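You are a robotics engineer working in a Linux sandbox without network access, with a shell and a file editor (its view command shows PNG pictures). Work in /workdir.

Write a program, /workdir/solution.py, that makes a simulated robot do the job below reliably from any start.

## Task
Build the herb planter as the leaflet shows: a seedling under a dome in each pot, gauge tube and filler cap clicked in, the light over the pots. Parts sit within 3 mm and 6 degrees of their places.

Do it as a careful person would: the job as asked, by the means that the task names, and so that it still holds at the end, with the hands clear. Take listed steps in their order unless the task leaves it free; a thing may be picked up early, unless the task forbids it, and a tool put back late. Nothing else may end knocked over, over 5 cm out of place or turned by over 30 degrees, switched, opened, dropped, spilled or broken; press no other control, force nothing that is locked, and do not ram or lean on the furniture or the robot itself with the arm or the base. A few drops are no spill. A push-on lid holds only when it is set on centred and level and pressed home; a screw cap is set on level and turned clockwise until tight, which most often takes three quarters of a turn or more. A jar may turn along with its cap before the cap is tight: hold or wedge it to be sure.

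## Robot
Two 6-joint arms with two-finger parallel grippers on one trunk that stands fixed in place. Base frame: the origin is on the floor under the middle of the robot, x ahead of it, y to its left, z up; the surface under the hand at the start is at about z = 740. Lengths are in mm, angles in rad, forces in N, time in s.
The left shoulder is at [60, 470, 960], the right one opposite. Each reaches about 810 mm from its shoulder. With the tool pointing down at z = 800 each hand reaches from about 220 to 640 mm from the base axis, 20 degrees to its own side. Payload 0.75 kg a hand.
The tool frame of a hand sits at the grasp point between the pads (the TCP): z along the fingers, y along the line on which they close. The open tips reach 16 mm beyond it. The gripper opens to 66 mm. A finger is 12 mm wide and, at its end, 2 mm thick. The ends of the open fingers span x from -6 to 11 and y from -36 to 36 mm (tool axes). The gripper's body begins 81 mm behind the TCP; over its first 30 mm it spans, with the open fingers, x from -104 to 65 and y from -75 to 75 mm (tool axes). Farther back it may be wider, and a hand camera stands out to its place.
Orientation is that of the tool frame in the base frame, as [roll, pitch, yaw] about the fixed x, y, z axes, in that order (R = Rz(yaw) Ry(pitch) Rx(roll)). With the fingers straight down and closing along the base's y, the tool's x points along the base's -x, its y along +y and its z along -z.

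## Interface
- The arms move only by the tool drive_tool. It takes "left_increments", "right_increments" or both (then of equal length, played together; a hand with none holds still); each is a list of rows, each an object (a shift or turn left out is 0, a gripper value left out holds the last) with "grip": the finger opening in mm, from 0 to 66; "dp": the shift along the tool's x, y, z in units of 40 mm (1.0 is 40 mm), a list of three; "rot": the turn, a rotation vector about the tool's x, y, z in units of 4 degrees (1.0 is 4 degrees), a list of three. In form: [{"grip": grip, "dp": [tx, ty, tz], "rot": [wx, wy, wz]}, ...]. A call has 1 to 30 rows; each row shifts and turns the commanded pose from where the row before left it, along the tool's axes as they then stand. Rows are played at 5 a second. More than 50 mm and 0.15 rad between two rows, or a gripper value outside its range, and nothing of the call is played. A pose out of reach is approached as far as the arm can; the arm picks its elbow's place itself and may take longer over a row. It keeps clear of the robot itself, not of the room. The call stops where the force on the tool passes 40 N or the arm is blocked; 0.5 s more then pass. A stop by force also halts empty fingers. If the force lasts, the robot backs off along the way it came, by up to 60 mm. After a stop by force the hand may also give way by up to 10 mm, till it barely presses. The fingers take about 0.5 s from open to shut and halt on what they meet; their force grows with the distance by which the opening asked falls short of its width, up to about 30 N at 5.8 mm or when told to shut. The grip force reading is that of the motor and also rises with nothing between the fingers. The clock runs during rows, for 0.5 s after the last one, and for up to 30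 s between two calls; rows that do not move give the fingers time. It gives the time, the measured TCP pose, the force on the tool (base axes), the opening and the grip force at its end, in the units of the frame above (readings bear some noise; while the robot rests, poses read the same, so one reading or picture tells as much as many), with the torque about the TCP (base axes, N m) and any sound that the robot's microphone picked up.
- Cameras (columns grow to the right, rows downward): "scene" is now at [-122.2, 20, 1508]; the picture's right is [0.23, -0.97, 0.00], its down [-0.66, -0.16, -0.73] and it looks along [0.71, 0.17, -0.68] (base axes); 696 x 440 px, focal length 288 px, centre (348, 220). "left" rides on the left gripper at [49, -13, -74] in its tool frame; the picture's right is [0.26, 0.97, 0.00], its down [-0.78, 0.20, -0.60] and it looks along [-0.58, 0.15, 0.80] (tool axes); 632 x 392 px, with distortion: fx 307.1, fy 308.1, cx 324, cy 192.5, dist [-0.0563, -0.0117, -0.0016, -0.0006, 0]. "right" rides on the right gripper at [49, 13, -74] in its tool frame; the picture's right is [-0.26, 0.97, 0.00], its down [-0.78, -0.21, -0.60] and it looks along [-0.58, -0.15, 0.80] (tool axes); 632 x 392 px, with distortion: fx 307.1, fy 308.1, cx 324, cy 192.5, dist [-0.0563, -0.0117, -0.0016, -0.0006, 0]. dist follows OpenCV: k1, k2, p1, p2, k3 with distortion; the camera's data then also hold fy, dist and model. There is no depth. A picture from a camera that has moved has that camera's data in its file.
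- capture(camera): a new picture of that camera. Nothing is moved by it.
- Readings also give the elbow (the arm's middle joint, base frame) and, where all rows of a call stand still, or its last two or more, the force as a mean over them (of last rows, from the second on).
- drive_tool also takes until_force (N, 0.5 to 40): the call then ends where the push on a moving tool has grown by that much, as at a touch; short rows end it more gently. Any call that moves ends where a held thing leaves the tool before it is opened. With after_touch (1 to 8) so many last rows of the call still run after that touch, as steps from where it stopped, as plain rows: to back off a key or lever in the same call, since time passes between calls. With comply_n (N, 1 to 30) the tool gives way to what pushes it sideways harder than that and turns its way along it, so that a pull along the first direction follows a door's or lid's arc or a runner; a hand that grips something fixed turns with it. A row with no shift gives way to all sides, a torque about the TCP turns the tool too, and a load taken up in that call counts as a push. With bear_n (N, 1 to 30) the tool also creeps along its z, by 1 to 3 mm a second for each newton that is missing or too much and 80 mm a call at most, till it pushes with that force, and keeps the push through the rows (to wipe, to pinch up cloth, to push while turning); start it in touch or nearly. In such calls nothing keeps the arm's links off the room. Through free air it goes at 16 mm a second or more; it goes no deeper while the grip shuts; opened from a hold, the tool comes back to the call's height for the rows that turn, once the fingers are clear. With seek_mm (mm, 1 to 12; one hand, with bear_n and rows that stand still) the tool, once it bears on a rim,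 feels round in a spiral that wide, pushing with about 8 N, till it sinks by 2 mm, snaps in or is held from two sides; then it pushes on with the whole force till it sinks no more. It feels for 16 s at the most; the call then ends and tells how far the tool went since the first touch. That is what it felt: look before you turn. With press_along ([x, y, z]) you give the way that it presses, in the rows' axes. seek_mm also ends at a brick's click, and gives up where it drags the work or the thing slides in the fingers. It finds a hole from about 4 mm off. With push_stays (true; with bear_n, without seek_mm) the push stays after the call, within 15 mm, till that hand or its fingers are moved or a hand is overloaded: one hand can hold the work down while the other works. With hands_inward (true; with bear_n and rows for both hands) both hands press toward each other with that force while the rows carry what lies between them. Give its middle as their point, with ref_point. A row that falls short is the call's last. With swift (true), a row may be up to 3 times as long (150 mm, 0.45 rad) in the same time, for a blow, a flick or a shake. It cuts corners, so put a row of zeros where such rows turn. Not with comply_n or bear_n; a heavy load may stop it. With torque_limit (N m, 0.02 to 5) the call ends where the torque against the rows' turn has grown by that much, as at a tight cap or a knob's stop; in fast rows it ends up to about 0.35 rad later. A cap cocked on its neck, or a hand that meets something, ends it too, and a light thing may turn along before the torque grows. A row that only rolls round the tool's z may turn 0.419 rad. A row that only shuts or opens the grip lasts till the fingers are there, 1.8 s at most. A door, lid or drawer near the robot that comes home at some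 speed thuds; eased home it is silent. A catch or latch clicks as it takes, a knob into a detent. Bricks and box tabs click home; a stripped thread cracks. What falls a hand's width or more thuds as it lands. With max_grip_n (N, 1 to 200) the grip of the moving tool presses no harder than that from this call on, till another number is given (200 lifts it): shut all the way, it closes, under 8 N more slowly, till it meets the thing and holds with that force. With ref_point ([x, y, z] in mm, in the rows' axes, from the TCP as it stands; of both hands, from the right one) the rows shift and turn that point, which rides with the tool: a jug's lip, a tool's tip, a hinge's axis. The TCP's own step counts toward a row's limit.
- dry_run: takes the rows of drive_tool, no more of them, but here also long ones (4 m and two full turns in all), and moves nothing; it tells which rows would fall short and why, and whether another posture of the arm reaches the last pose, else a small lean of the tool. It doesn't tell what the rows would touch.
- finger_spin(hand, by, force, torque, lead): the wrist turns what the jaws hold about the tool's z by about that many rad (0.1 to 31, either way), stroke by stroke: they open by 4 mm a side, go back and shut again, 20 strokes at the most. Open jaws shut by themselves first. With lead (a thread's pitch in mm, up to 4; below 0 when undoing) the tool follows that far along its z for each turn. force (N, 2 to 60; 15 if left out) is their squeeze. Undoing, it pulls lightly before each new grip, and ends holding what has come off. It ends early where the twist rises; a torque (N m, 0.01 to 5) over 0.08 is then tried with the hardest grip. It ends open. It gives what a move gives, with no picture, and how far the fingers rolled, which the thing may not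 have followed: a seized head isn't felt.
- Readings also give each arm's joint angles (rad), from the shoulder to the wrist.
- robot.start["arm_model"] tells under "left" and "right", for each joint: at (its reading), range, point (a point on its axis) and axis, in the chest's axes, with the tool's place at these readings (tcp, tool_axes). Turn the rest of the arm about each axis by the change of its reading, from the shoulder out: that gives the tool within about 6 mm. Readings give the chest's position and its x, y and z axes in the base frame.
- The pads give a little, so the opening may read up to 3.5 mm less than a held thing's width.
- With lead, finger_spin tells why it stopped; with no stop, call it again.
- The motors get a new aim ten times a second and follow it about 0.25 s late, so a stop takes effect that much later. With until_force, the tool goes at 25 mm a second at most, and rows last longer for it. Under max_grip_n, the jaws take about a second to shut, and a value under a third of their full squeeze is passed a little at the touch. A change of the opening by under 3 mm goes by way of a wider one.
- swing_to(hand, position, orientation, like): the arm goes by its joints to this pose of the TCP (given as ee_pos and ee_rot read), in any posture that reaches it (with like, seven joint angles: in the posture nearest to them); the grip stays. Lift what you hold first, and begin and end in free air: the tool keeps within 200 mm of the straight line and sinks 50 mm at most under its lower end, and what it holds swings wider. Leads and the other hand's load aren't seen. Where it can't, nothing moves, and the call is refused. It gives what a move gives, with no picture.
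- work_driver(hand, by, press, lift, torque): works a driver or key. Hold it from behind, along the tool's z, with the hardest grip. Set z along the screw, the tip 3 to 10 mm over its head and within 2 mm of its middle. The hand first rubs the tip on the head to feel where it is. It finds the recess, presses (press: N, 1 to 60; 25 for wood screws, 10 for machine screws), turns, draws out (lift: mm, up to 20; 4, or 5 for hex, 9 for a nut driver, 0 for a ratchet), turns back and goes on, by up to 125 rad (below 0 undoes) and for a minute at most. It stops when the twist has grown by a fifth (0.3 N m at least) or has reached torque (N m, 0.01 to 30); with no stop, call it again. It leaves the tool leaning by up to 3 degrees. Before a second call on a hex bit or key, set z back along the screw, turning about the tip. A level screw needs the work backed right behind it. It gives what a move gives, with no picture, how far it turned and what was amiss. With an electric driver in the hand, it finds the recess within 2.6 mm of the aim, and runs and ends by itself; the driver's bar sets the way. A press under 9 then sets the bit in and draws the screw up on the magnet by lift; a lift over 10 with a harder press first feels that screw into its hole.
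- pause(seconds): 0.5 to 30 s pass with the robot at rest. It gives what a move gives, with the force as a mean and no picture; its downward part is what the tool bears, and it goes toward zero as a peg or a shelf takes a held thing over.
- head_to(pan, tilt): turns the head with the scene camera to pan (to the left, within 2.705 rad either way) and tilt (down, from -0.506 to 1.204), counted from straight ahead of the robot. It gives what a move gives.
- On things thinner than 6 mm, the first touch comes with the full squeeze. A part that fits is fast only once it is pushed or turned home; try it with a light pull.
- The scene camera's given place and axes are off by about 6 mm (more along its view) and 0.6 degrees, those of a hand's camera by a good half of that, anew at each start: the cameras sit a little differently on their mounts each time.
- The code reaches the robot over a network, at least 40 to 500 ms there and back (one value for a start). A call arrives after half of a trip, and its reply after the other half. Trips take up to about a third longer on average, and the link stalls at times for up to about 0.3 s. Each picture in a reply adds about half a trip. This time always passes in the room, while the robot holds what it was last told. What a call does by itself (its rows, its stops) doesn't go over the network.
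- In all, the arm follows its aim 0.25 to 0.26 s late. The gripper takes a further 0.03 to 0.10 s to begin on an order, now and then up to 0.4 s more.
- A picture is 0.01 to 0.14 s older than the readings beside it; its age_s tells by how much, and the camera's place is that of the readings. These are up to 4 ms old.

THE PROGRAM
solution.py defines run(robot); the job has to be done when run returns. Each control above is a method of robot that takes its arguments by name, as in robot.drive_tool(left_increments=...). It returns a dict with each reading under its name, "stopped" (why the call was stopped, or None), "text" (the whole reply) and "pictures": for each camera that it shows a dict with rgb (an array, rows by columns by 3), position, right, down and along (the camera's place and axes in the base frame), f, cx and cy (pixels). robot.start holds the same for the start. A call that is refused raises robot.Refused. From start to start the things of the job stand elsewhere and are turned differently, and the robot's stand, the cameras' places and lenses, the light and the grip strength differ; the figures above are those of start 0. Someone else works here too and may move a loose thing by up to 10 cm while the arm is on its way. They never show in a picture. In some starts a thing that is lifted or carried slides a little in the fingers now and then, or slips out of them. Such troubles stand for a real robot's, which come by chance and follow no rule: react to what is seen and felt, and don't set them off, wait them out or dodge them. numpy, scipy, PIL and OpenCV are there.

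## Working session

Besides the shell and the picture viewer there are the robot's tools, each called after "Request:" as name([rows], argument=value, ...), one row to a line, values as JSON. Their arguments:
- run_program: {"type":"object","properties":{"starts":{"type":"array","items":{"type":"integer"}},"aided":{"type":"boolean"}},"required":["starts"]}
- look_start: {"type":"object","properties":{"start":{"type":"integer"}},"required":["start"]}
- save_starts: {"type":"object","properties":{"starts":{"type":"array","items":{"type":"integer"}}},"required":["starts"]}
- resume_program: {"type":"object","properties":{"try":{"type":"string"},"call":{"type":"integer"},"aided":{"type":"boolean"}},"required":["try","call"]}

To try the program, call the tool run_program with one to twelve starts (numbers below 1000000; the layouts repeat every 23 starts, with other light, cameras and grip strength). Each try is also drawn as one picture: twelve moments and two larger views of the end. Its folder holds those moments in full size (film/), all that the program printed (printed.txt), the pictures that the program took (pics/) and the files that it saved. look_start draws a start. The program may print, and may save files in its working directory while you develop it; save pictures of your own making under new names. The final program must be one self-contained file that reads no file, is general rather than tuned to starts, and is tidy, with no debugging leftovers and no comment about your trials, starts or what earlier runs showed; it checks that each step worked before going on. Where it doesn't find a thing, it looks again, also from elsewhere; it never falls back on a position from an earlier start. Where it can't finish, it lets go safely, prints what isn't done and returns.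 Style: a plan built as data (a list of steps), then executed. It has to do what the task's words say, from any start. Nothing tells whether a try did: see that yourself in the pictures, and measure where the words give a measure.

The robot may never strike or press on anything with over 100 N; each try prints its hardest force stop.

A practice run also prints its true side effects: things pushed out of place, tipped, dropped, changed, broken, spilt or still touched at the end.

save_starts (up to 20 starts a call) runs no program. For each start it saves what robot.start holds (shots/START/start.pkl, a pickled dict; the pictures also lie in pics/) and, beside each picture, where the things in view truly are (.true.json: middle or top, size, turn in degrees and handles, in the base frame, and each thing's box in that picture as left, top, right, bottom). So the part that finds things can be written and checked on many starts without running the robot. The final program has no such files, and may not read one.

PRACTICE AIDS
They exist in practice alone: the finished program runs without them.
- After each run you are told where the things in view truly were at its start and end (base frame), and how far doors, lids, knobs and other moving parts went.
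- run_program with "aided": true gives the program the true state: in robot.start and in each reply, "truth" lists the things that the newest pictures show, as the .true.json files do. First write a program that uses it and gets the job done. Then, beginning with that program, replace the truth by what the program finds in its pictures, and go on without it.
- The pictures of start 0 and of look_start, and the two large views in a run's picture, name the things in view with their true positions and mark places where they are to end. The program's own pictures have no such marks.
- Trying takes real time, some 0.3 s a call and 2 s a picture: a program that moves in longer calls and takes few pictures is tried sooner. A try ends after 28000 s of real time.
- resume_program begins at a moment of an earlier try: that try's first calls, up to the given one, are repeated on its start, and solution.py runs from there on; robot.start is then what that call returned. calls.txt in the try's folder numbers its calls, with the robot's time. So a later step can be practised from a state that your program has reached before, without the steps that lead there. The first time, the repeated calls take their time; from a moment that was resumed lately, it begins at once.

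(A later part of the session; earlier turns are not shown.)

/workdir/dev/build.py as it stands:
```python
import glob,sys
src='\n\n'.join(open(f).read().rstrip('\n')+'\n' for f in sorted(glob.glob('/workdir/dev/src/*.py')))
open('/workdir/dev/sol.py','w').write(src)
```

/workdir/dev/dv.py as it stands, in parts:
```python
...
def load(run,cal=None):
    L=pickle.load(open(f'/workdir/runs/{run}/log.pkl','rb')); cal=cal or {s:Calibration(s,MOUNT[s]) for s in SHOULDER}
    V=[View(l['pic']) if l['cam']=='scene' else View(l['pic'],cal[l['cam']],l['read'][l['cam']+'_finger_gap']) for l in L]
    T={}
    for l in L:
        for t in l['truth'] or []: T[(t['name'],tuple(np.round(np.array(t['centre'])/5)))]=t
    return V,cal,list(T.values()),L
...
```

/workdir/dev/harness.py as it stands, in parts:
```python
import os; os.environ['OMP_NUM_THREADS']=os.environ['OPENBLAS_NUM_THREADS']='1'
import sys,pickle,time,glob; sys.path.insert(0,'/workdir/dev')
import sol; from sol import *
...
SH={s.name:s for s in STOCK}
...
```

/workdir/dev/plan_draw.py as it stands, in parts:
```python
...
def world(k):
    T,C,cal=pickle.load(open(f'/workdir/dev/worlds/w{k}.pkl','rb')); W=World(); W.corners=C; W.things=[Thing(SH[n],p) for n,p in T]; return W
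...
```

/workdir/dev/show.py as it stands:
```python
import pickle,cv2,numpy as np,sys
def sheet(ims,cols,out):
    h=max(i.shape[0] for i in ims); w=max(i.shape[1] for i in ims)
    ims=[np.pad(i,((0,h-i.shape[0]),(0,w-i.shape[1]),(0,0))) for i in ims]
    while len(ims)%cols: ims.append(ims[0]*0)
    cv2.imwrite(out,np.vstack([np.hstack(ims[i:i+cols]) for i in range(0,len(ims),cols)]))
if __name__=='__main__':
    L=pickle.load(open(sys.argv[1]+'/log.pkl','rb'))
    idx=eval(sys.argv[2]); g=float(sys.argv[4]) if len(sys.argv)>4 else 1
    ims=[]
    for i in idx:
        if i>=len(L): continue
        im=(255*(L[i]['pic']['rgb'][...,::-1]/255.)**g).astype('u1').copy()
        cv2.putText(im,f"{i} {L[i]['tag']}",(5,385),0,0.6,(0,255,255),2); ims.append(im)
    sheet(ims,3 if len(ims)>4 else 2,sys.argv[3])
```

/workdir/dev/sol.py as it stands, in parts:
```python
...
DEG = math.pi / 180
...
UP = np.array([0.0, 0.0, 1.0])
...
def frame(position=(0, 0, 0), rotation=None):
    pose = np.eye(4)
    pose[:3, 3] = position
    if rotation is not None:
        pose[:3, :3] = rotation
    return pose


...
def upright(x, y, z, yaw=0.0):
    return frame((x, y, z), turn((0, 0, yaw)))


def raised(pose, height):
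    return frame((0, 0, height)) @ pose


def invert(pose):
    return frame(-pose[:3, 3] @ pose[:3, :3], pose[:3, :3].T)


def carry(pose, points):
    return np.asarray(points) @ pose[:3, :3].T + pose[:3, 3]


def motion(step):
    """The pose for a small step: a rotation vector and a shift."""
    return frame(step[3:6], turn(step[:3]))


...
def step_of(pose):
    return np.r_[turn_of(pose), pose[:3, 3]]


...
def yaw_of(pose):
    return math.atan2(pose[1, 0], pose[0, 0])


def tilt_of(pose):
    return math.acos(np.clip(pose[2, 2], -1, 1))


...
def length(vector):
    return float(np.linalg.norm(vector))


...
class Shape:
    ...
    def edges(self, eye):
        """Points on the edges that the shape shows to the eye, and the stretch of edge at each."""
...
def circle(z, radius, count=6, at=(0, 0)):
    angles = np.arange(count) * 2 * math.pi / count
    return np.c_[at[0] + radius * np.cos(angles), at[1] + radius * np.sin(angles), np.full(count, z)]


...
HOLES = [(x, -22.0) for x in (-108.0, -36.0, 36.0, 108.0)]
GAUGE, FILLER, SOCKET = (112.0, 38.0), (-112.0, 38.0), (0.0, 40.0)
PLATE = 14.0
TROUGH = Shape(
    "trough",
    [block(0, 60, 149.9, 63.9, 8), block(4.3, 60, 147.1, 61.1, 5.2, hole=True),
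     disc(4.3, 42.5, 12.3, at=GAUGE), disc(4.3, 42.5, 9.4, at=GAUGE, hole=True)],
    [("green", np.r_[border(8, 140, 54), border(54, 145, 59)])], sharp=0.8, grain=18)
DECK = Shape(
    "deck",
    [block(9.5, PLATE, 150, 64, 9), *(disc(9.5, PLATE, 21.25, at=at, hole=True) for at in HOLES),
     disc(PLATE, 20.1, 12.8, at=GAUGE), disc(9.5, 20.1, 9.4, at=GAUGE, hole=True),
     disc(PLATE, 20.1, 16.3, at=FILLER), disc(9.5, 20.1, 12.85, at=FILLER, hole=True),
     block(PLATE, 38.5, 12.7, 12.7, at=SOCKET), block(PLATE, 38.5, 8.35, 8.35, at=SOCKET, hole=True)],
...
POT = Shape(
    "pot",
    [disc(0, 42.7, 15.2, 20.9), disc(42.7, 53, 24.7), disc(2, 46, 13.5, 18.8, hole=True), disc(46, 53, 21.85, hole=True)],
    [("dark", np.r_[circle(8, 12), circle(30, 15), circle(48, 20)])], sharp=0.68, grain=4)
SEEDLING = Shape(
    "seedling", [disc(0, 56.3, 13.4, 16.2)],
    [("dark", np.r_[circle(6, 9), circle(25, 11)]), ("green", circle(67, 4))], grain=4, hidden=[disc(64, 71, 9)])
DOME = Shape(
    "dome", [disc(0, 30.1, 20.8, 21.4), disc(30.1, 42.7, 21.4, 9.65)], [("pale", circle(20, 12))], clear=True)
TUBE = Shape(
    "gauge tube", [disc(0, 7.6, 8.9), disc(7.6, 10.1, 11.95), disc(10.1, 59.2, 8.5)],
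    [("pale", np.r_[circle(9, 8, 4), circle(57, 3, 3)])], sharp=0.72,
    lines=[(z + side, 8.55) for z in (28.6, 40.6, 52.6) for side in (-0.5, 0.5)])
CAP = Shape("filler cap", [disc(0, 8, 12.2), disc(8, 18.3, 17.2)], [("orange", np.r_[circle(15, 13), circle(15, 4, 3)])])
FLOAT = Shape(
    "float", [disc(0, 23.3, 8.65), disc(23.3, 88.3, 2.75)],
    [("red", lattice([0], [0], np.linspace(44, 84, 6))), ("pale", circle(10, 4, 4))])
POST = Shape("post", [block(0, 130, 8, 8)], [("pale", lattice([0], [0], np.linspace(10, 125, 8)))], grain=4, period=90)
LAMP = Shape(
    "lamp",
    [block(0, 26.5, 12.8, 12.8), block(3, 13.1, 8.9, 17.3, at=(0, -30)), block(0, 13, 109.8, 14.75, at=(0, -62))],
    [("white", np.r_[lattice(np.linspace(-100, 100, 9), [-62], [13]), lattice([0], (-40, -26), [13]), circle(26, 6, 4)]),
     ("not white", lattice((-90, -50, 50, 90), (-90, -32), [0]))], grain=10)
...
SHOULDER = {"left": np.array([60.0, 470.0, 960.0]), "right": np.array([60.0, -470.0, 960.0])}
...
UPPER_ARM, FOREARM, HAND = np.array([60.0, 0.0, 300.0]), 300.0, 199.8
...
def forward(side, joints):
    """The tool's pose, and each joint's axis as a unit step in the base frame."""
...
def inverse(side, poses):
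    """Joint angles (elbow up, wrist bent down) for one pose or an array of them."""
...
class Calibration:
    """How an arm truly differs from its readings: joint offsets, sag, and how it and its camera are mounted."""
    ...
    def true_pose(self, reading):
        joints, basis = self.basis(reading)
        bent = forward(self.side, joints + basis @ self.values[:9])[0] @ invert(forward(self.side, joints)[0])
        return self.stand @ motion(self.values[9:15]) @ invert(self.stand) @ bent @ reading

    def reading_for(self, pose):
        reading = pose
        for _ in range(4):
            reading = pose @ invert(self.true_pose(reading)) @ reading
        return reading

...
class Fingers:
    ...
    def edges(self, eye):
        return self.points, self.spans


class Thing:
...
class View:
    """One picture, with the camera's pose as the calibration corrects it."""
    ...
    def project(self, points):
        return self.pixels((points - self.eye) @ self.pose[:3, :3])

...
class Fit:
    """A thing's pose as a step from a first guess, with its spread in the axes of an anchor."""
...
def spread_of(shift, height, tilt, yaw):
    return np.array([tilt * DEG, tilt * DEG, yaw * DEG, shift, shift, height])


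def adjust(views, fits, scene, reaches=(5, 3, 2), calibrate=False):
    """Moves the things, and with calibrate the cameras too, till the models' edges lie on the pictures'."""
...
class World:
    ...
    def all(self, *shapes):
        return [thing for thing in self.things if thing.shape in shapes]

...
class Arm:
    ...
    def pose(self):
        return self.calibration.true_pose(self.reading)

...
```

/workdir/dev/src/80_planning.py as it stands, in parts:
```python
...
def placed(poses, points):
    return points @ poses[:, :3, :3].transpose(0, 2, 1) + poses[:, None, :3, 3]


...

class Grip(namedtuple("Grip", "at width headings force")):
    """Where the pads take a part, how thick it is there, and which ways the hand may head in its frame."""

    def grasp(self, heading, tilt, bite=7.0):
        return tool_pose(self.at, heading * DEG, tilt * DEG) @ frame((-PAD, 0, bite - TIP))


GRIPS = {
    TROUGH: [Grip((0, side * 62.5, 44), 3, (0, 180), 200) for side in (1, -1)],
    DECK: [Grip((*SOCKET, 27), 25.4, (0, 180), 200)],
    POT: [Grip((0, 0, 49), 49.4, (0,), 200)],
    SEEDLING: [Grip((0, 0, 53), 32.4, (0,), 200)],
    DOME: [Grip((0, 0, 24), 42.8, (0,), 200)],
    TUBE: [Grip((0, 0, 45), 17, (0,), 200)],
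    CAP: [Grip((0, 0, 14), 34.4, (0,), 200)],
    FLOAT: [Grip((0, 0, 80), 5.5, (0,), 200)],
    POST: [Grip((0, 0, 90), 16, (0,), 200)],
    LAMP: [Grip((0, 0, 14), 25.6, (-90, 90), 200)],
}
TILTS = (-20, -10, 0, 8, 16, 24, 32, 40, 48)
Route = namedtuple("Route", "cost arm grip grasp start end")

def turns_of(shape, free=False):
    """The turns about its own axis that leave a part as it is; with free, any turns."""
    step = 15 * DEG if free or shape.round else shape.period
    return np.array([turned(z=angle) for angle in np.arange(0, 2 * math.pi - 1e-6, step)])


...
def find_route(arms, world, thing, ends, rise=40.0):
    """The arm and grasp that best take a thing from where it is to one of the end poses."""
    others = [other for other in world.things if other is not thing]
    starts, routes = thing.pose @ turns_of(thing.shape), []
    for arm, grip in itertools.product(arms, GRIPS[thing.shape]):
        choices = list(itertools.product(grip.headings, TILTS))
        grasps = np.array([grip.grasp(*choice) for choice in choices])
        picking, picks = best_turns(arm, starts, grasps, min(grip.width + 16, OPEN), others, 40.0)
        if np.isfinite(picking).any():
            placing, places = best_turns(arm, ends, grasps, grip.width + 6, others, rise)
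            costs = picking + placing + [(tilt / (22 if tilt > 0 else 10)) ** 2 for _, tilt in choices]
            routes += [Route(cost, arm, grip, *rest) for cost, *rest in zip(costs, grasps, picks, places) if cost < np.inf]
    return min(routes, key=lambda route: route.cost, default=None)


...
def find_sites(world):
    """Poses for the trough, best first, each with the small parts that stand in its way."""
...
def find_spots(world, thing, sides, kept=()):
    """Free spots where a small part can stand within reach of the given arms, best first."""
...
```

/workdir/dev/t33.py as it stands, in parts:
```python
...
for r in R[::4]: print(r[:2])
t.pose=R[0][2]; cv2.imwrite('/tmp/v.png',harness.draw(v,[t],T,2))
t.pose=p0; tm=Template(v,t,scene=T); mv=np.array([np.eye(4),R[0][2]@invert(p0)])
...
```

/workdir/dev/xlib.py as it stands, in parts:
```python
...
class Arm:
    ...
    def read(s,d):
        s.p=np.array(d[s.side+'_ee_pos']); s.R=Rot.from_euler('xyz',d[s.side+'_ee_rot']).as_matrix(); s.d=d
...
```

```bash
cd /workdir/dev; cat > /tmp/a.py <<'EOF'
import sys; sys.path.insert(0,'/workdir/dev')
from harness import *
from show import sheet
views=[]
for r,ns in (('020',(222,224,226,228,230)),('019',(222,224,226,228))):
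  for n in ns:
    v,th=pickle.load(open(f'/workdir/runs/{r}_start0/v{n:04d}.pkl','rb')); views.append(v)
things=[Thing(SH[k],p) for k,p in th]
deck=[t for t in things if t.shape is DECK][0]; deck.pose=raised(deck.pose,2.6); tr=[t for t in things if t.shape is TROUGH][0]
fits=[Fit(deck,spread_of(3,2,.3,1)),Fit(tr,spread_of(3,2,.3,1))]
adjust(views,fits,things,(5,3,2,2))
for f in fits: print(f.thing.shape.name,f.thing.pose[:3,3],yaw_of(f.thing.pose)/DEG,tilt_of(f.thing.pose)/DEG,f.rating)
ims=[]
for v,pt in ((views[0],(140,-64,10)),(views[2],(0,-64,10)),(views[3],(150,-64,10)),(views[1],(-140,-64,10))):
    u=v.project(carry(deck.pose,np.array(pt,float))); x0,y0=int(u[0]-45),max(0,int(u[1]-28)); Z=8
    im=cv2.resize(v.rgb[y0:y0+56,x0:x0+90,::-1],None,fx=Z,fy=Z,interpolation=cv2.INTER_CUBIC)
    im=(255*(im/255.)**.7).astype(np.uint8)
    for t,c in ((deck,(0,0,255)),(tr,(0,255,255))):
        p,_=t.shape.edges(carry(invert(t.pose),v.eye))
        for q in v.project(carry(t.pose,p)): cv2.circle(im,tuple(np.rint((q-(x0,y0)+.5)*Z).astype(int).tolist()),2,c,-1)
    ims.append(im)
sheet(ims,2,'/tmp/v.png')
EOF
python /tmp/a.py
```

```text
deck [433.  -29.7 791.1] -51.561419534836574 0.19589942537644292 0.839060844571727
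trough [432.3 -30.  740.1] -52.19805412717565 0.32436471319790927 0.5066705179526287
```

View /tmp/v.png

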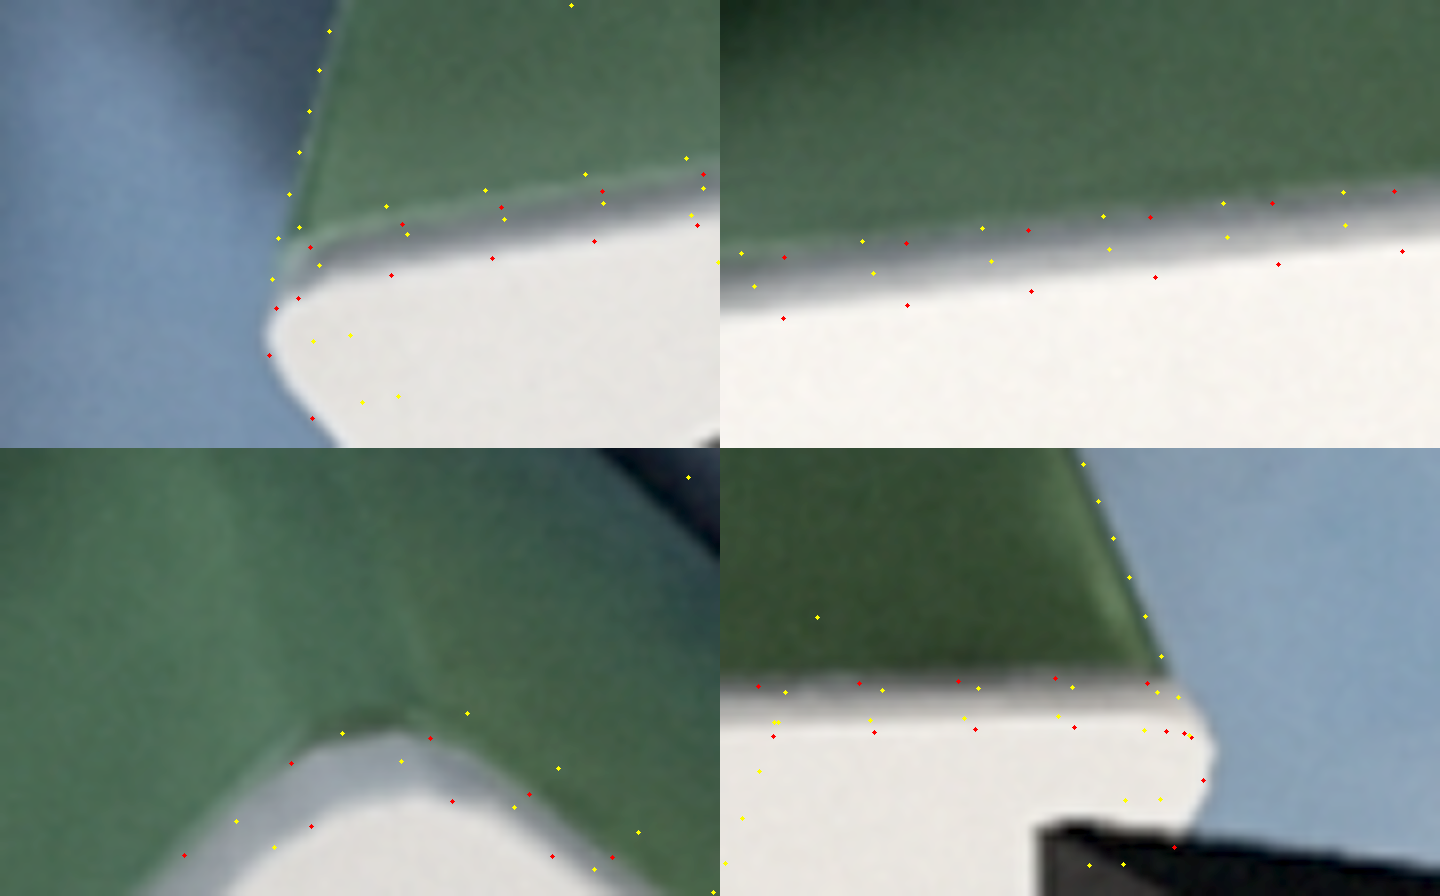

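```bash
cd /workdir/dev
cat t30.py plan_draw.py; time python t30.py
```

```text
from plan_draw import *
ims=[]
for k in range(23):
    W=world(k); t0=time.time(); c,pose,bl=find_sites(W)[0]
    d=lambda side,p:int(length((carry(pose,(*p,0))-SHOULDER[side])[:2]))
    print(k,'%.1fs'%(time.time()-t0),pose[:2,3],round(yaw_of(pose)/DEG),len(bl),'%.1f'%c,[(d('right',p),d('left',p)) for p in HOLES+[GAUGE,FILLER,SOCKET]])
    ims.append(topview(W,[Thing(TROUGH,pose)],label=str(k)))
sheet(ims,4,'/tmp/top.png')
from dv import *
SH={s.name:s for s in STOCK}
def world(k):
    T,C,cal=pickle.load(open(f'/workdir/dev/worlds/w{k}.pkl','rb')); W=World(); W.corners=C; W.things=[Thing(SH[n],p) for n,p in T]; return W
COL={'trough':(0,160,0),'deck':(90,90,90),'lamp':(200,0,200),'tray':(180,180,180),'leaflet':(0,200,200),'pot':(0,0,0),'seedling':(0,90,140),'dome':(255,120,0),'gauge tube':(255,0,255),'filler cap':(0,150,255),'float':(0,0,255),'post':(120,0,120)}
def topview(W,extra=(),res=3.6,label=''):
    im=np.full((int(760/res),int(1400/res),3),255,'u1'); px=lambda p:np.rint(np.c_[(750-p[:,1])/res,(900-p[:,0])/res]).astype('i4')
    cv2.polylines(im,[px(W.corners)],True,(200,120,60))
    for s in SHOULDER.values():
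        for r in (570,700): cv2.circle(im,px(s[None])[0].tolist(),int(r/res),(200,220,255))
    for t,c in [(t,COL[t.shape.name]) for t in W.things]+[(t,(0,0,255)) for t in extra]:
        cv2.polylines(im,[cv2.convexHull(px(carry(t.pose,t.shape.skin)))],True,c)
        if t.shape in(TROUGH,DECK):
            for q in (GAUGE,SOCKET): cv2.circle(im,px(carry(t.pose,[(*q,0)]))[0].tolist(),2,c)
    cv2.putText(im,label,(3,14),0,.5,(0,0,0)); return im
if __name__=='__main__':
    ks=[k for k in range(23) if os.path.exists(f'/workdir/dev/worlds/w{k}.pkl')]
    sheet([topview(world(k),label=str(k)) for k in ks],4,'/tmp/top.png')
0 1.0s [422. -20.] -45 1 10.2 [(577, 507), (560, 577), (552, 648), (554, 719), (614, 716), (636, 493), (617, 604)]
1 1.5s [338.  52.] -90 2 18.0 [(680, 402), (613, 459), (549, 521), (486, 584), (517, 617), (708, 439), (611, 525)]
2 1.1s [374.  16.] -45 1 10.4 [(590, 451), (566, 521), (550, 591), (543, 662), (603, 657), (647, 435), (617, 546)]
3 0.7s [410. -20.] -60 0 7.9 [(600, 492), (564, 564), (536, 636), (517, 708), (575, 717), (653, 496), (607, 607)]
4 1.3s [338.  16.] -90 2 14.3 [(646, 430), (581, 490), (517, 552), (456, 617), (489, 648), (676, 465), (580, 554)]
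5 0.8s [386.  16.] -60 0 8.6 [(622, 449), (582, 521), (550, 593), (525, 665), (581, 674), (673, 453), (621, 564)]
6 1.3s [338.   4.] -90 2 11.9 [(635, 440), (570, 500), (507, 563), (446, 628), (480, 658), (665, 474), (570, 564)]
7 0.7s [386.  -8.] -30 1 7.1 [(544, 495), (541, 556), (548, 620), (564, 685), (622, 668), (604, 461), (605, 562)]
8 1.7s [338.  64.] -90 2 17.5 [(691, 392), (624, 449), (559, 510), (497, 574), (527, 606), (719, 431), (621, 515)]
9 2.0s [338.  64.] -90 3 17.0 [(691, 392), (624, 449), (559, 510), (497, 574), (527, 606), (719, 431), (621, 515)]
10 0.9s [422. -32.] -45 1 9.4 [(567, 517), (551, 587), (543, 658), (546, 729), (606, 725), (626, 502), (608, 613)]
11 1.9s [362.  64.] -60 2 13.6 [(657, 396), (614, 468), (576, 539), (545, 611), (600, 622), (707, 402), (648, 512)]
12 0.7s [374.   4.] -45 1 7.5 [(579, 462), (555, 531), (540, 601), (535, 672), (595, 667), (636, 445), (607, 555)]
13 1.6s [338.  52.] -90 2 14.2 [(680, 402), (613, 459), (549, 521), (486, 584), (517, 617), (708, 439), (611, 525)]
14 2.3s [386.  28.] 0 2 16.6 [(523, 512), (557, 547), (598, 588), (644, 635), (692, 595), (577, 457), (629, 517)]
15 2.7s [470. 196.] 0 0 19.7 [(711, 422), (744, 476), (783, 535), (826, 596), (876, 572), (764, 380), (816, 472)]
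16 1.5s [290. 112.] 90 0 17.6 [(536, 529), (601, 467), (667, 408), (734, 354), (720, 312), (507, 507), (612, 405)]
17 0.8s [374.   4.] -45 1 7.9 [(579, 462), (555, 531), (540, 601), (535, 672), (595, 667), (636, 445), (607, 555)]
18 1.4s [386.  16.] -75 2 14.9 [(646, 450), (593, 517), (545, 585), (502, 654), (551, 677), (690, 473), (615, 574)]
19 2.1s [374.  64.] -105 2 16.4 [(719, 436), (649, 474), (579, 519), (509, 569), (525, 614), (737, 488), (631, 545)]
20 1.6s [374.  40.] 0 0 10.9 [(529, 496), (561, 530), (600, 571), (645, 618), (694, 578), (584, 440), (633, 500)]
21 1.1s [431.18  24.35] -89 0 8.7 [(695, 485), (634, 538), (576, 595), (521, 655), (560, 691), (731, 526), (643, 606)]
22 0.9s [350. -44.] -90 2 10.3 [(597, 486), (534, 548), (473, 611), (415, 677), (454, 706), (630, 518), (538, 610)]
real	0m32.221s
user	0m32.111s
sys	0m0.072s
```

View /tmp/top.png

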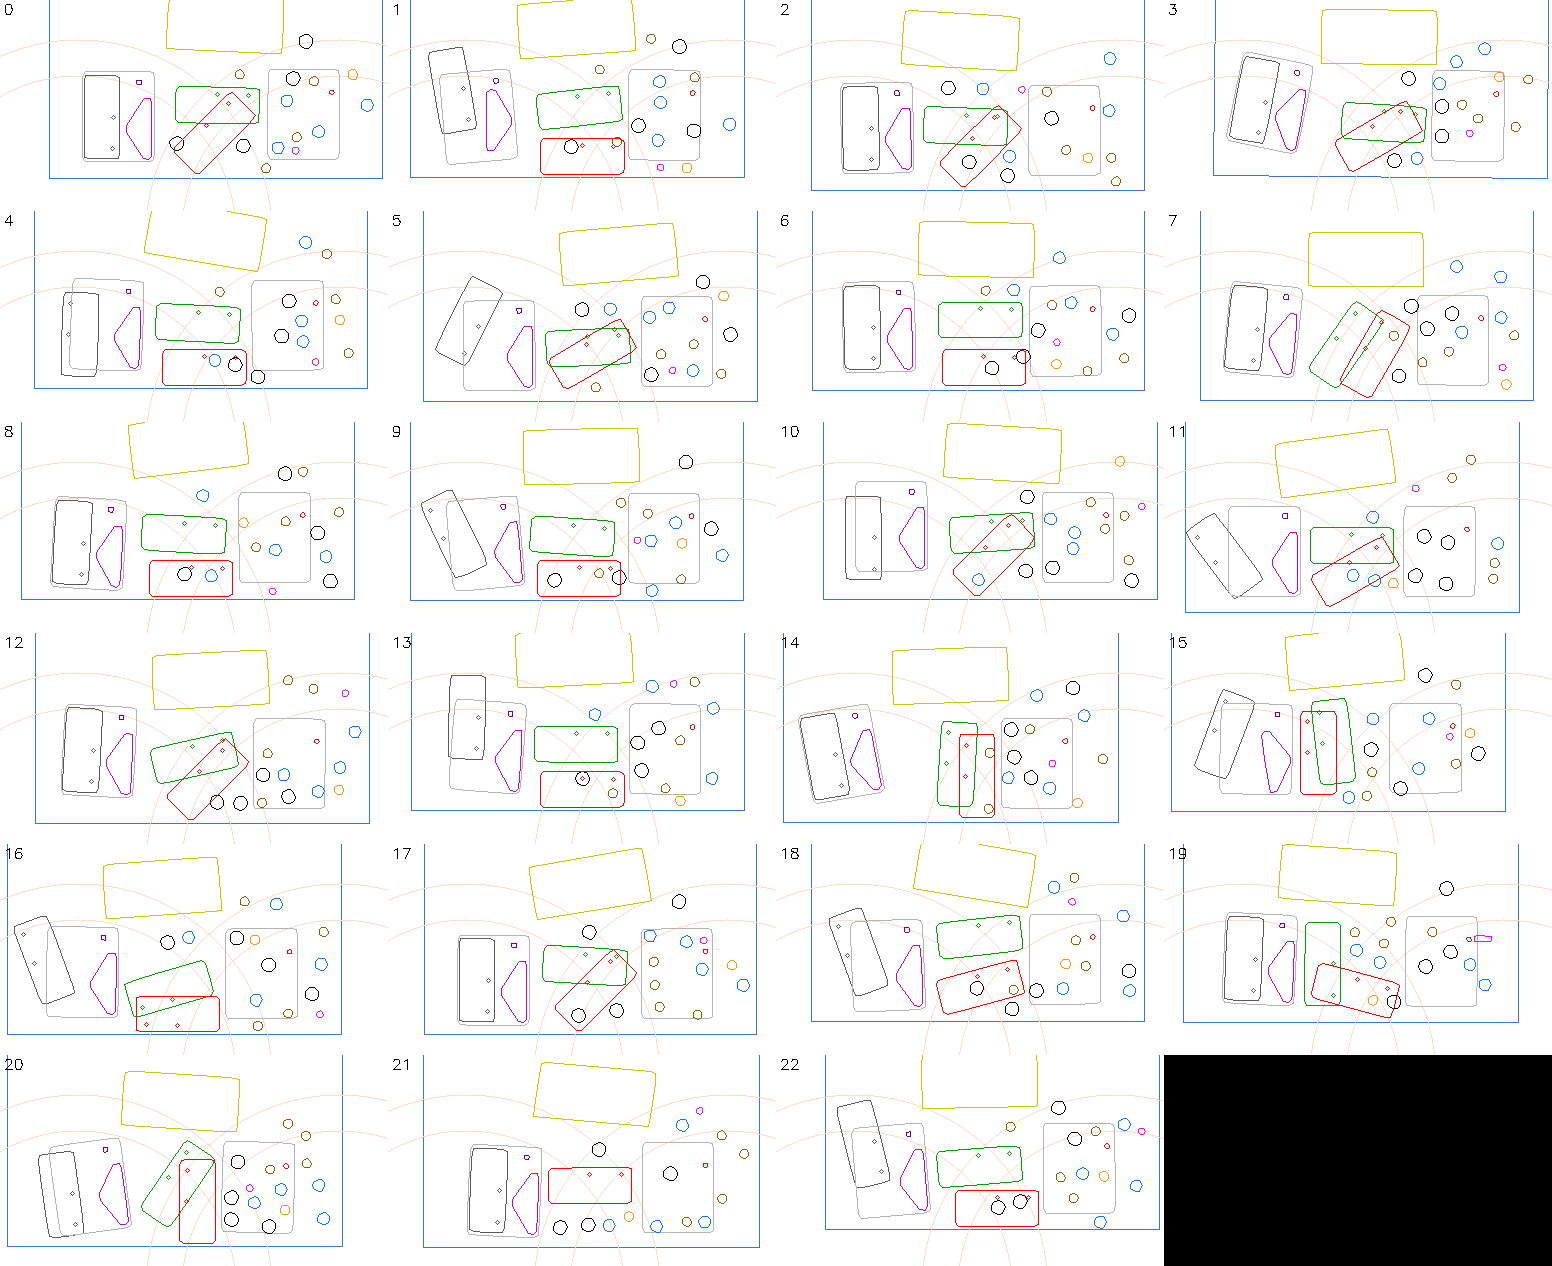

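```bash
cd /workdir/dev/src; cp -r /workdir/dev/src /workdir/dev/src_old1
cat > 70_arm.py <<'EOF'
# ---------------------------------------------------------------- an arm

OPEN = 66.0
SPAN = 590.0
STIFFNESS = 1000 * np.array([43, 265, 227, 10.4, 37, 10.4])
FRICTION = 3.5


class Trouble(Exception):
    """Something did not go as planned, so the step has to be taken up anew."""


def wrist_of(poses):
    return poses[..., :3, 3] - HAND * poses[..., :3, 2]


def between(start, end, share):
    return start @ motion(share * step_of(invert(start) @ end))


class Arm:
    """One arm. Its poses are true ones; the readings and the command follow from the calibration.

    load is the thing in its fingers, hold that thing's pose in the tool's axes, and width the gap on it.
    """

    def __init__(self, robot, side):
        self.robot, self.side, self.load, self.hold, self.width = robot, side, None, None, 0.0
        self.take(robot.start)
        self.command = self.reading
        self.calibration = Calibration(side, invert(self.reading) @ View(robot.start["pictures"][side]).given)

    def take(self, reply):
        attitude = Rotation.from_euler("xyz", reply[f"{self.side}_ee_rot"]).as_matrix()
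        self.reading = frame(reply[f"{self.side}_ee_pos"], attitude)
        self.gap, self.report = reply[f"{self.side}_finger_gap"], reply.get("text", "")
        if self.load:
            self.load.pose = self.pose @ self.hold

    @property
    def pose(self):
        return self.calibration.true_pose(self.reading)

    def miss(self, pose):
        return self.pose[:3, 3] - pose[:3, 3]

    def look(self):
        return View(self.robot.capture(camera=self.side)["pictures"][self.side], self.calibration, self.gap)

    def drive(self, commands, grip=None, rest=1, **options):
        """Plays one row for each commanded pose, and then some that stand still."""
        rows, last = [], self.command
        for command in list(commands) + [commands[-1] if len(commands) else last] * rest:
            step, last = step_of(invert(last) @ command), command
            rows.append({"dp": (step[3:] / 40).tolist(), "rot": (step[:3] / (4 * DEG)).tolist()})
        if grip is not None:
            rows[0]["grip"] = float(np.clip(grip, 0, OPEN))
        reply = self.robot.drive_tool(**{f"{self.side}_increments": rows}, **options)
        self.take(reply)
        self.command = self.reading if reply["stopped"] or "out of reach" in self.report else last
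        if reply["stopped"]:
            raise Trouble(f"the {self.side} hand stopped: {reply['stopped']}")
        if self.load and self.gap < self.width / 2:
            raise Trouble(f"the {self.load.shape.name} slipped out")

    def ease(self, command, pace, **options):
        """Takes the command straight to a pose close by, in rows of about pace mm."""
        step = step_of(invert(self.command) @ command)
        count = int(np.clip(max(length(step[3:]), 200 * length(step[:3])) / pace + 2, 2, 26))
        self.drive([self.command @ motion(step * (k + 1) / count) for k in range(count)], **options)

    def nudge(self, pose, gain=1.0, pace=5.0):
        """Moves the command by as much as the tool is short of a true pose close by."""
        self.ease(self.command @ motion(gain * step_of(invert(self.reading) @ self.calibration.reading_for(pose))), pace)

    def within_reach(self, pose):
        out = wrist_of(pose) - SHOULDER[self.side]
        return frame(-out * max(0, 1 - SPAN / length(out))) @ pose

    def way(self, poses):
        """Poses close together along a way through the given ones, which goes by the joints in between."""
        joints = [inverse(self.side, pose) for pose in poses]
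        result = []
        for start, end, first, last in zip(poses, poses[1:], joints, joints[1:]):
            count = 2 + int(max(np.abs(last - first).max() / 0.04, length(end[:3, 3] - start[:3, 3]) / 12))
            for share in np.arange(1, count + 1) / count:
                if np.abs(last - first)[[0, 3, 5]].max() < 0.3:
                    result.append(between(start, end, share))
                else:
                    pose = forward(self.side, first + share * (last - first))[0]
                    result.append(self.within_reach(raised(pose, start[2, 3] + share * (end - start)[2, 3] - pose[2, 3])))
        return result

    def follow(self, poses, grip=None, pace=None):
        """Goes through the true poses, easing in and out; pace is the longest row in mm."""
        pace = pace or (30 if self.load else 42)
        commands = [self.command] + self.way([self.command] + [self.calibration.reading_for(pose) for pose in poses])
        steps = np.array([step_of(invert(a) @ b) for a, b in zip(commands, commands[1:])])
        marks = np.r_[0, np.cumsum(np.maximum(np.linalg.norm(steps[:, 3:], axis=1), 320 * np.linalg.norm(steps[:, :3], axis=1)))] / pace
        calls = 1 + int(marks[-1] / 25)
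        count = 3 + int(marks[-1] / calls + 0.999)
        speeds = np.minimum(np.minimum(np.arange(1, count + 1), np.arange(count, 0, -1)), 3.0)
        for call in range(calls):
            places = np.interp((call + np.cumsum(speeds) / speeds.sum()) * marks[-1] / calls, marks, np.arange(len(marks)))
            indices = np.minimum(places.astype(int), len(steps) - 1)
            self.drive([commands[i] @ motion((place - i) * steps[i]) for i, place in zip(indices, places)], grip)

    def bent(self, force):
        """The change of the command by which the soft joints push the tool straight down with a force."""
        joints = inverse(self.side, self.reading)
        pose, axes = forward(self.side, joints)
        torques = axes.T @ np.r_[np.cross(pose[:3, 3], UP), UP] * -force
        return forward(self.side, joints + torques / STIFFNESS)[0] @ invert(pose)

    def rise(self, height):
        """Goes straight up after a descent, first taking up the joints' friction."""
        start = self.bent(-2 * FRICTION) @ self.command
        shares = np.linspace(0, 1, 3 + int(height / 7))[1:]
        self.drive([between(self.command, start, 0.5), start] + [self.within_reach(raised(start, share * height)) for share in shares])

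    def touch(self, depth, force=2.0, **options):
        """Creeps down till the load bears on something, and gives the command at which it just rests there."""
        start, height = self.command, self.reading[2, 3]
        self.drive([], rest=min(30, 8 + int(depth / 2.5)), bear_n=force, press_along=(-self.reading[2, :3]).tolist(), **options)
        rest = raised(start, self.reading[2, 3] - height)
        self.command = raised(rest, -force - 2)
        return rest

    def grip(self, gap, **options):
        self.drive([], gap, rest=3, **options)

    def reset(self):
        """Gives the arm an absolute aim in free air, so that its command is known again."""
        aim = self.within_reach(raised(self.reading, 15))
        orientation = Rotation.from_matrix(aim[:3, :3]).as_euler("xyz").tolist()
        self.take(self.robot.swing_to(hand=self.side, position=aim[:3, 3].tolist(), orientation=orientation))
        self.command = aim
EOF
cat > 75_plan.py <<'EOF'
# ---------------------------------------------------------------- the plan

# A step sets one part on the part of an earlier step; seat is its pose in that part's frame. The other lengths are
# heights over the seat: at clear it is free of everything, at entry it meets a narrow rim, and where there is no such
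# rim it is let go at drop and centres itself. A part that clicks is pressed till the click is heard.
Step = namedtuple("Step", "name shape on seat clear entry drop clicks", defaults=(0, 0, False))

PLAN = [
    Step("deck", DECK, "trough", upright(0, 0, 52), clear=11, entry=8),
    Step("float", FLOAT, "deck", upright(*GAUGE, -47), clear=68, entry=67),
    Step("filler cap", CAP, "deck", upright(*FILLER, 12.1), clear=9, entry=8, clicks=True),
    Step("gauge tube", TUBE, "deck", upright(*GAUGE, 12.5), clear=30, entry=7.6, clicks=True),
    *(Step(f"pot {n}", POT, "deck", upright(*at, -28.7), clear=44, drop=5) for n, at in enumerate(HOLES, 1)),
    *(Step(f"seedling {n}", SEEDLING, f"pot {n}", upright(0, 0, 2), clear=52, drop=8) for n in range(1, 5)),
    *(Step(f"dome {n}", DOME, f"pot {n}", upright(0, 0, 46), clear=28, entry=7) for n in range(1, 5)),
    Step("post", POST, "deck", upright(*SOCKET, PLATE), clear=25, entry=24.5),
    Step("lamp", LAMP, "post", upright(0, 0, 107), clear=24, entry=23),
]
EOF
python - <<'EOF'
s=open('80_planning.py').read()
s=s.replace('''class Grip(namedtuple("Grip", "at width headings force")):''','''class Grip(namedtuple("Grip", "at width headings", defaults=((0,),))):''')
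i=s.index("GRIPS = {"); j=s.index("TILTS =")
s=s[:i]+'''GRIPS = {
    TROUGH: [Grip((0, side * 62.5, 44), 3, (0, 180)) for side in (1, -1)],
    DECK: [Grip((*SOCKET, 29), 25.4, (0, 180))],
    POT: [Grip((0, 0, 49.5), 49.4)],
    SEEDLING: [Grip((0, 0, 52), 32.4)],
    DOME: [Grip((0, 0, 24), 42.8)],
    TUBE: [Grip((0, 0, 45), 17)],
    CAP: [Grip((0, 0, 14.5), 34.4)],
    FLOAT: [Grip((0, 0, 81), 5.5)],
    POST: [Grip((0, 0, 95), 16)],
    LAMP: [Grip((0, 0, 14), 25.6, (-90, 90)), Grip((0, 0, 23), 25.6, (0, 180))],
}
'''+s[j:]
s=s.replace('Route = namedtuple("Route", "cost arm grip grasp start end")','Route = namedtuple("Route", "cost thing arm grip grasp start end")')
s=s.replace("routes += [Route(cost, arm, grip, *rest)","routes += [Route(cost, thing, arm, grip, *rest)")
open('80_planning.py','w').write(s)
EOF
cd ..; python build.py; cat > t40.py <<'EOF'
from plan_draw import *
class FA:
    def __init__(s,side): s.side=side; s.calibration=Calibration(side,np.eye(4))
arms=[FA('right'),FA('left')]
def tl(r): return '%s%d:%.1f'%(r.arm.side[0],round(math.asin(-(invert(r.grasp)[:3,2]@np.array([1,0,0]))*-1)/DEG),r.cost) if r else 'NONE'
for k in map(int,sys.argv[1:]):
    W=world(k); t0=time.time(); tr=W.first(TROUGH); placed={'trough':tr}; out=[]
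    for c,pose,bl in find_sites(W):
        if pose is tr.pose or np.allclose(pose,tr.pose): out.append('stay'); break
        W2=copy.copy(W); W2.things=[t for t in W.things if t not in bl]
        r=find_route(arms,W2,tr,pose[None],10)
        if r: 
            out.append('site %.1f %s'%(c,tl(r)))
            for t in bl:
                sp=next(find_spots(W,t,['right'],[Thing(TROUGH,pose)])); out.append('b'+tl(find_route(arms,W,t,sp@turns_of(t.shape)))); t.pose=sp
            tr.pose=pose; break
        out.append('x')
    for st in PLAN:
        seat=placed[st.on].pose@st.seat
        rs=[find_route(arms,W,t,raised(seat,st.drop)@turns_of(st.shape),st.clear+14-st.drop) for t in W.all(st.shape) if t not in placed.values()]
        r=min([x for x in rs if x],key=lambda x:x.cost,default=None)
        out.append(st.name[:2]+' '+tl(r))
        t=r.thing if r else [t for t in W.all(st.shape) if t not in placed.values()][0]
        t.pose=seat; placed[st.name]=t
    print(k,'%.0fs'%(time.time()-t0),' | '.join(out),flush=True)
EOF
(python t40.py 0 1 2 3 4 5 6 7 8 9 10 11 > /tmp/o1 2>&1 &  python t40.py 12 13 14 15 16 17 18 19 20 21 22 > /tmp/o2 2>&1; wait); cat /tmp/o1 /tmp/o2
```

```text
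0 7s site 10.2 r-16:0.9 | br-32:2.6 | de l-16:1.6 | fl r-24:1.4 | fi r-24:2.1 | ga r-16:1.5 | po r-8:0.7 | po r-8:0.4 | po r-8:0.7 | po r-40:5.6 | se r-8:2.1 | se r-8:1.7 | se r0:1.5 | se r-32:4.8 | do r-8:0.4 | do r-8:0.1 | do r-8:0.2 | do r-8:0.2 | po l-24:1.2 | la l-16:2.4
1 6s site 18.0 l-8:0.2 | br-24:1.9 | br0:0.0 | de l0:0.6 | fl r0:0.0 | fi r-40:6.5 | ga r0:0.0 | po r-32:4.5 | po r-16:1.7 | po r0:0.4 | po r-32:5.1 | se r-32:5.2 | se r-16:3.4 | se NONE | se NONE | do r-32:3.2 | do r-16:1.1 | do r-8:0.1 | do r0:0.0 | po l-8:0.2 | la l-8:0.3
2 7s site 10.4 l-8:0.1 | br-8:0.4 | de NONE | fl r-16:1.0 | fi r-24:3.6 | ga r-24:1.2 | po l-8:0.9 | po r-8:0.5 | po r0:0.4 | po l-32:4.0 | se r-8:2.6 | se r-8:1.8 | se r0:1.4 | se r10:3.5 | do r-16:0.6 | do r-8:0.2 | do r-24:1.2 | do l-32:4.0 | po l-8:0.2 | la l-8:0.6
3 6s site 7.9 r0:1.4 | de l20:5.0 | fl r-16:0.6 | fi r-24:3.2 | ga r-8:0.5 | po r-16:1.2 | po r-8:0.5 | po r0:0.1 | po r-24:2.8 | se r-16:2.9 | se r-8:1.8 | se r0:1.1 | se r0:1.0 | do r-16:0.6 | do r-8:0.2 | do r-24:1.4 | do r-32:2.4 | po l-24:1.2 | la l20:7.9
4 7s site 14.3 l-8:0.2 | br0:0.0 | br0:0.0 | de l-8:0.2 | fl r0:0.0 | fi r-32:4.1 | ga r0:0.0 | po r-24:2.8 | po r-8:0.8 | po r0:0.1 | po r0:0.1 | se r-24:4.1 | se r-8:2.3 | se r-32:5.4 | se r-40:6.0 | do r-24:2.1 | do r-8:0.6 | do r0:0.0 | do r-48:7.4 | po l-16:0.5 | la l-8:0.9
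5 7s site 8.6 l-8:0.1 | de l-8:1.0 | fl r-16:0.6 | fi r-32:3.7 | ga r-16:0.7 | po r-16:2.0 | po r-8:0.9 | po r0:0.4 | po l-32:3.7 | se l0:1.0 | se r-8:2.3 | se r0:1.4 | se r0:1.0 | do r-24:1.3 | do r-16:0.5 | do r0:0.4 | do NONE | po l-16:0.5 | la l-8:1.4
6 7s site 11.9 l-16:0.7 | br0:0.0 | br0:0.0 | de l0:1.2 | fl r0:0.0 | fi r-24:3.7 | ga r0:0.0 | po r-24:2.4 | po r-8:0.5 | po r0:0.1 | po r0:0.1 | se r-24:3.6 | se r-8:2.0 | se r0:1.0 | se l-48:8.2 | do r-24:1.5 | do r-8:0.3 | do r-32:2.4 | do r-40:4.5 | po l-16:0.6 | la l-8:1.5
7 8s site 7.1 l-8:0.1 | br-8:0.2 | de l0:1.3 | fl r-24:1.6 | fi r-16:1.9 | ga r-24:1.7 | po r0:0.2 | po r0:0.2 | po r0:0.3 | po r-16:1.1 | se r0:1.2 | se r0:1.2 | se r0:1.3 | se r-8:1.8 | do r-8:0.1 | do r0:0.1 | do r-16:0.6 | do r-32:2.3 | po l-16:0.5 | la l-8:1.3
8 7s site 17.5 l0:0.0 | br-24:1.5 | br0:0.0 | de l0:0.6 | fl r0:0.0 | fi r-40:6.6 | ga r0:0.0 | po r-40:5.2 | po r-16:2.2 | po r-8:0.5 | po r0:0.1 | se r-40:5.6 | se r-24:3.4 | se r-8:1.7 | se r0:1.0 | do r-40:4.1 | do r-24:1.5 | do r-8:0.2 | do l-48:6.8 | po l0:0.1 | la l0:0.3
9 9s site 17.0 l0:0.0 | br-32:3.0 | br0:0.0 | br0:0.1 | de l0:0.0 | fl r0:0.0 | fi r-40:6.6 | ga r0:0.0 | po r-40:5.4 | po r-16:2.2 | po r-8:0.6 | po r-40:6.1 | se r-40:5.6 | se r-24:3.4 | se r-8:1.7 | se r0:1.0 | do r-40:4.0 | do r-24:1.3 | do r-8:0.2 | do r0:0.0 | po l-8:0.1 | la l-8:0.2
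10 8s site 9.4 r-8:0.7 | br-8:0.3 | de NONE | fl r-16:1.1 | fi r-40:5.5 | ga r-16:0.9 | po r-8:0.5 | po r0:0.4 | po r0:0.2 | po r-24:2.8 | se r-8:1.8 | se r0:1.4 | se r0:1.2 | se r0:1.3 | do r-8:0.2 | do r-8:0.1 | do r-8:0.1 | do r0:0.2 | po l-24:1.5 | la l-24:2.6
11 8s site 13.6 l0:0.0 | br0:0.0 | br-16:1.1 | de l0:0.0 | fl r-16:0.9 | fi l-16:2.7 | ga r-32:2.8 | po r-24:3.4 | po r-16:1.7 | po r-8:0.7 | po r0:0.3 | se r-32:4.4 | se r-16:3.6 | se r-8:2.2 | se r-40:6.6 | do r-32:2.4 | do r-16:1.2 | do r-8:0.5 | do l-32:3.2 | po l0:0.0 | la l0:0.2
12 8s site 7.5 l-8:0.2 | br0:0.0 | de NONE | fl r-16:0.8 | fi r-24:2.6 | ga r-24:1.2 | po r-8:0.8 | po r-8:0.4 | po r0:0.2 | po r0:0.1 | se r-8:2.1 | se r0:1.6 | se r-24:3.8 | se r-40:5.9 | do r-8:0.5 | do r-8:0.2 | do r0:0.1 | do r0:0.1 | po l-8:0.3 | la l-8:0.8
13 7s site 14.2 l0:0.1 | br-16:0.7 | br0:0.0 | de l0:0.6 | fl r0:0.0 | fi r-40:6.3 | ga r-32:3.2 | po r-32:4.4 | po r-16:1.6 | po r0:0.4 | po r0:0.1 | se r-32:5.4 | se r-16:3.5 | se r0:1.4 | se r-32:4.7 | do r-32:3.3 | do r-16:1.4 | do r-40:4.4 | do l-40:4.9 | po l-8:0.3 | la l-8:0.2
14 10s site 16.6 l0:0.0 | br0:0.0 | br-16:0.7 | de l0:0.5 | fl r-40:4.6 | fi r-8:1.1 | ga r-40:4.2 | po r0:0.1 | po r-8:0.4 | po r-16:1.7 | po r-32:3.4 | se r0:1.0 | se r0:1.7 | se r-16:2.8 | se r-24:3.9 | do r0:0.0 | do r-8:0.1 | do r-16:0.8 | do r-32:2.6 | po l-8:0.1 | la l-8:0.3
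15 8s site 19.7 l0:0.0 | de l0:0.0 | fl NONE | fi NONE | ga NONE | po l-16:2.0 | po l-24:2.3 | po NONE | po NONE | se l0:1.0 | se l-8:1.8 | se NONE | se NONE | do l0:0.0 | do l-40:4.7 | do l-48:6.6 | do NONE | po l-8:0.2 | la l10:1.7
16 6s site 17.6 l0:0.0 | de l0:0.7 | fl r-48:6.6 | fi r-8:0.6 | ga r-48:6.5 | po r0:0.1 | po l-8:0.7 | po r-32:3.7 | po NONE | se r0:1.1 | se r-16:3.1 | se r-32:5.1 | se NONE | do r0:0.0 | do r-16:0.8 | do l-24:1.5 | do NONE | po l0:0.0 | la l0:0.2
17 8s site 7.9 l-8:1.0 | br-8:0.3 | de l0:1.3 | fl r-16:0.8 | fi r-24:2.3 | ga r-16:0.6 | po r-8:0.8 | po r-8:0.5 | po r-24:3.0 | po l-40:5.3 | se r-8:2.1 | se r0:1.6 | se r0:1.1 | se r0:1.1 | do r-8:0.5 | do r-8:0.1 | do r0:0.1 | do r-8:0.2 | po l-8:0.3 | la l-8:1.1
18 7s site 14.9 l-24:2.2 | br-16:0.5 | br0:0.0 | de l-8:0.3 | fl r-8:0.1 | fi r-32:6.5 | ga r-24:1.8 | po l-16:2.2 | po r-16:1.2 | po r0:0.3 | po r0:0.1 | se r-24:4.1 | se r-16:2.8 | se r0:1.2 | se r-48:8.6 | do r-24:1.9 | do r-16:0.8 | do r0:0.2 | do r-48:6.5 | po l-16:0.6 | la l-16:1.5
19 12s site 16.4 l0:0.5 | br0:0.0 | br0:0.0 | de l0:0.5 | fl r0:0.0 | fi NONE | ga NONE | po r-48:7.6 | po r-24:3.0 | po r-8:0.8 | po r-40:5.9 | se l-32:4.4 | se r-32:4.1 | se r-8:2.4 | se r-32:5.6 | do l-16:0.8 | do r-24:2.2 | do r-8:0.6 | do r-24:1.7 | po l-8:0.3 | la l-8:0.9
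20 11s site 10.9 l0:0.0 | de l0:0.5 | fl r-40:4.7 | fi r-8:0.9 | ga r-40:4.2 | po r0:0.1 | po r-8:0.5 | po r-16:1.3 | po r-24:3.0 | se r0:1.0 | se r-8:1.7 | se r-16:2.9 | se r-24:4.0 | do r0:0.0 | do r-8:0.1 | do r-16:0.8 | do r-24:2.4 | po l0:0.0 | la l0:0.0
21 7s stay | de l-16:2.1 | fl r-8:0.2 | fi l-24:2.1 | ga r-24:1.7 | po l0:0.1 | po l0:0.1 | po r-8:0.7 | po r-40:7.5 | se r-40:5.9 | se r-24:3.7 | se r-8:2.1 | se r0:1.0 | do l-8:0.1 | do r-24:1.4 | do r-8:0.5 | do r0:0.3 | po l-24:1.8 | la l-24:3.7
22 8s site 10.3 l-16:0.6 | br0:0.0 | br0:0.0 | de l10:3.7 | fl r0:0.0 | fi r-16:2.2 | ga r-8:0.2 | po r-16:1.2 | po r0:0.1 | po r-8:0.4 | po r-32:4.4 | se r-16:2.8 | se r0:1.0 | se r0:1.0 | se r-32:5.9 | do r-16:0.6 | do r0:0.0 | do r0:0.0 | do r0:0.5 | po l-24:1.7 | la l-24:3.2
```

```bash
cd /workdir/dev; cat > t41.py <<'EOF'
from plan_draw import *
class FA:
    def __init__(s,side): s.side=side; s.calibration=Calibration(side,np.eye(4))
arms=[FA('right'),FA('left')]
for k in range(23):
    W=world(k); out=[]
    for t in W.all(POT,SEEDLING,DOME,TUBE,CAP,FLOAT,POST,LAMP,DECK):
        p=carry(t.pose,GRIPS[t.shape][0].at); d=min(length((p-s)[:2]) for s in SHOULDER.values())
        if d>670: out.append('%s %d (%d,%d)'%(t.shape.name,d,*p[:2]))
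    print(k,out)
EOF
python t41.py; python - <<'EOF'
import pickle
d=pickle.load(open('/workdir/shots/0/start.pkl','rb'))
print(d['arm_model']['right'])
EOF
```

```text
0 ['pot 703 (752,-349)', 'seedling 676 (633,-110)']
1 ['pot 695 (733,-297)', 'seedling 749 (651,-10)', 'seedling 753 (762,-195)']
2 ['dome 697 (581,6)']
3 []
4 ['seedling 699 (611,-39)', 'seedling 688 (746,-424)', 'dome 738 (788,-349)']
5 []
6 ['seedling 725 (615,-3)', 'dome 702 (733,-269)']
7 []
8 ['pot 683 (715,-273)', 'seedling 675 (722,-339)', 'dome 730 (636,21)']
9 ['pot 713 (757,-321)', 'seedling 670 (610,-87)']
10 ['filler cap 700 (760,-486)']
11 ['seedling 715 (766,-352)', 'dome 685 (559,0)', 'gauge tube 679 (662,-154)']
12 ['seedling 696 (731,-285)']
13 ['seedling 675 (725,-352)', 'dome 703 (709,-200)', 'dome 717 (607,6)', 'gauge tube 686 (718,-275)']
14 ['dome 677 (675,-187)']
15 ['pot 744 (749,-188)', 'seedling 677 (715,-300)', 'dome 709 (592,0)']
16 ['seedling 721 (695,-128)']
17 ['pot 686 (584,26)']
18 ['seedling 735 (780,-322)', 'dome 721 (746,-248)']
19 ['pot 711 (741,-265)', 'seedling 692 (621,-65)']
20 []
21 ['pot 682 (561,-7)']
22 ['pot 682 (711,-265)', 'seedling 694 (643,-92)']
{'at': [0.90565, 0.27297, 0.0, 1.29835, 0.00017, 1.58581, 0.90042], 'range': [[-3.05433, 3.05433], [-1.81514, 1.22173], [0.0, 0.0], [0.03491, 3.10669], [-3.05433, 3.05433], [-1.8326, 2.19911], [-3.05433, 3.05433]], 'point': [[60.0, -470.0, -48.1], [60.0, -470.0, 0.0], [60.0, -470.0, 0.0], [145.3, -361.2, 272.8], [268.8, -203.9, 272.8], [330.5, -125.2, 272.7], [329.5, -126.5, 168.0]], 'axis': [[0.0, 0.0, 1.0], [-0.7868, 0.6172, 0.0], [0.0, 0.0, 0.0], [-0.7868, 0.6172, 0.0], [0.6172, 0.7868, -0.0004], [-0.7868, 0.6172, 0.0002], [-0.0097, -0.012, -0.9999]], 'slides': [False, False, False, False, False, False, False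], 'tcp': [328.6, -127.6, 73.0], 'tool_axes': [[-1.0, -0.0044, 0.0089], [-0.0045, 0.9999, -0.012], [-0.0089, -0.012, -0.9999]]}
```

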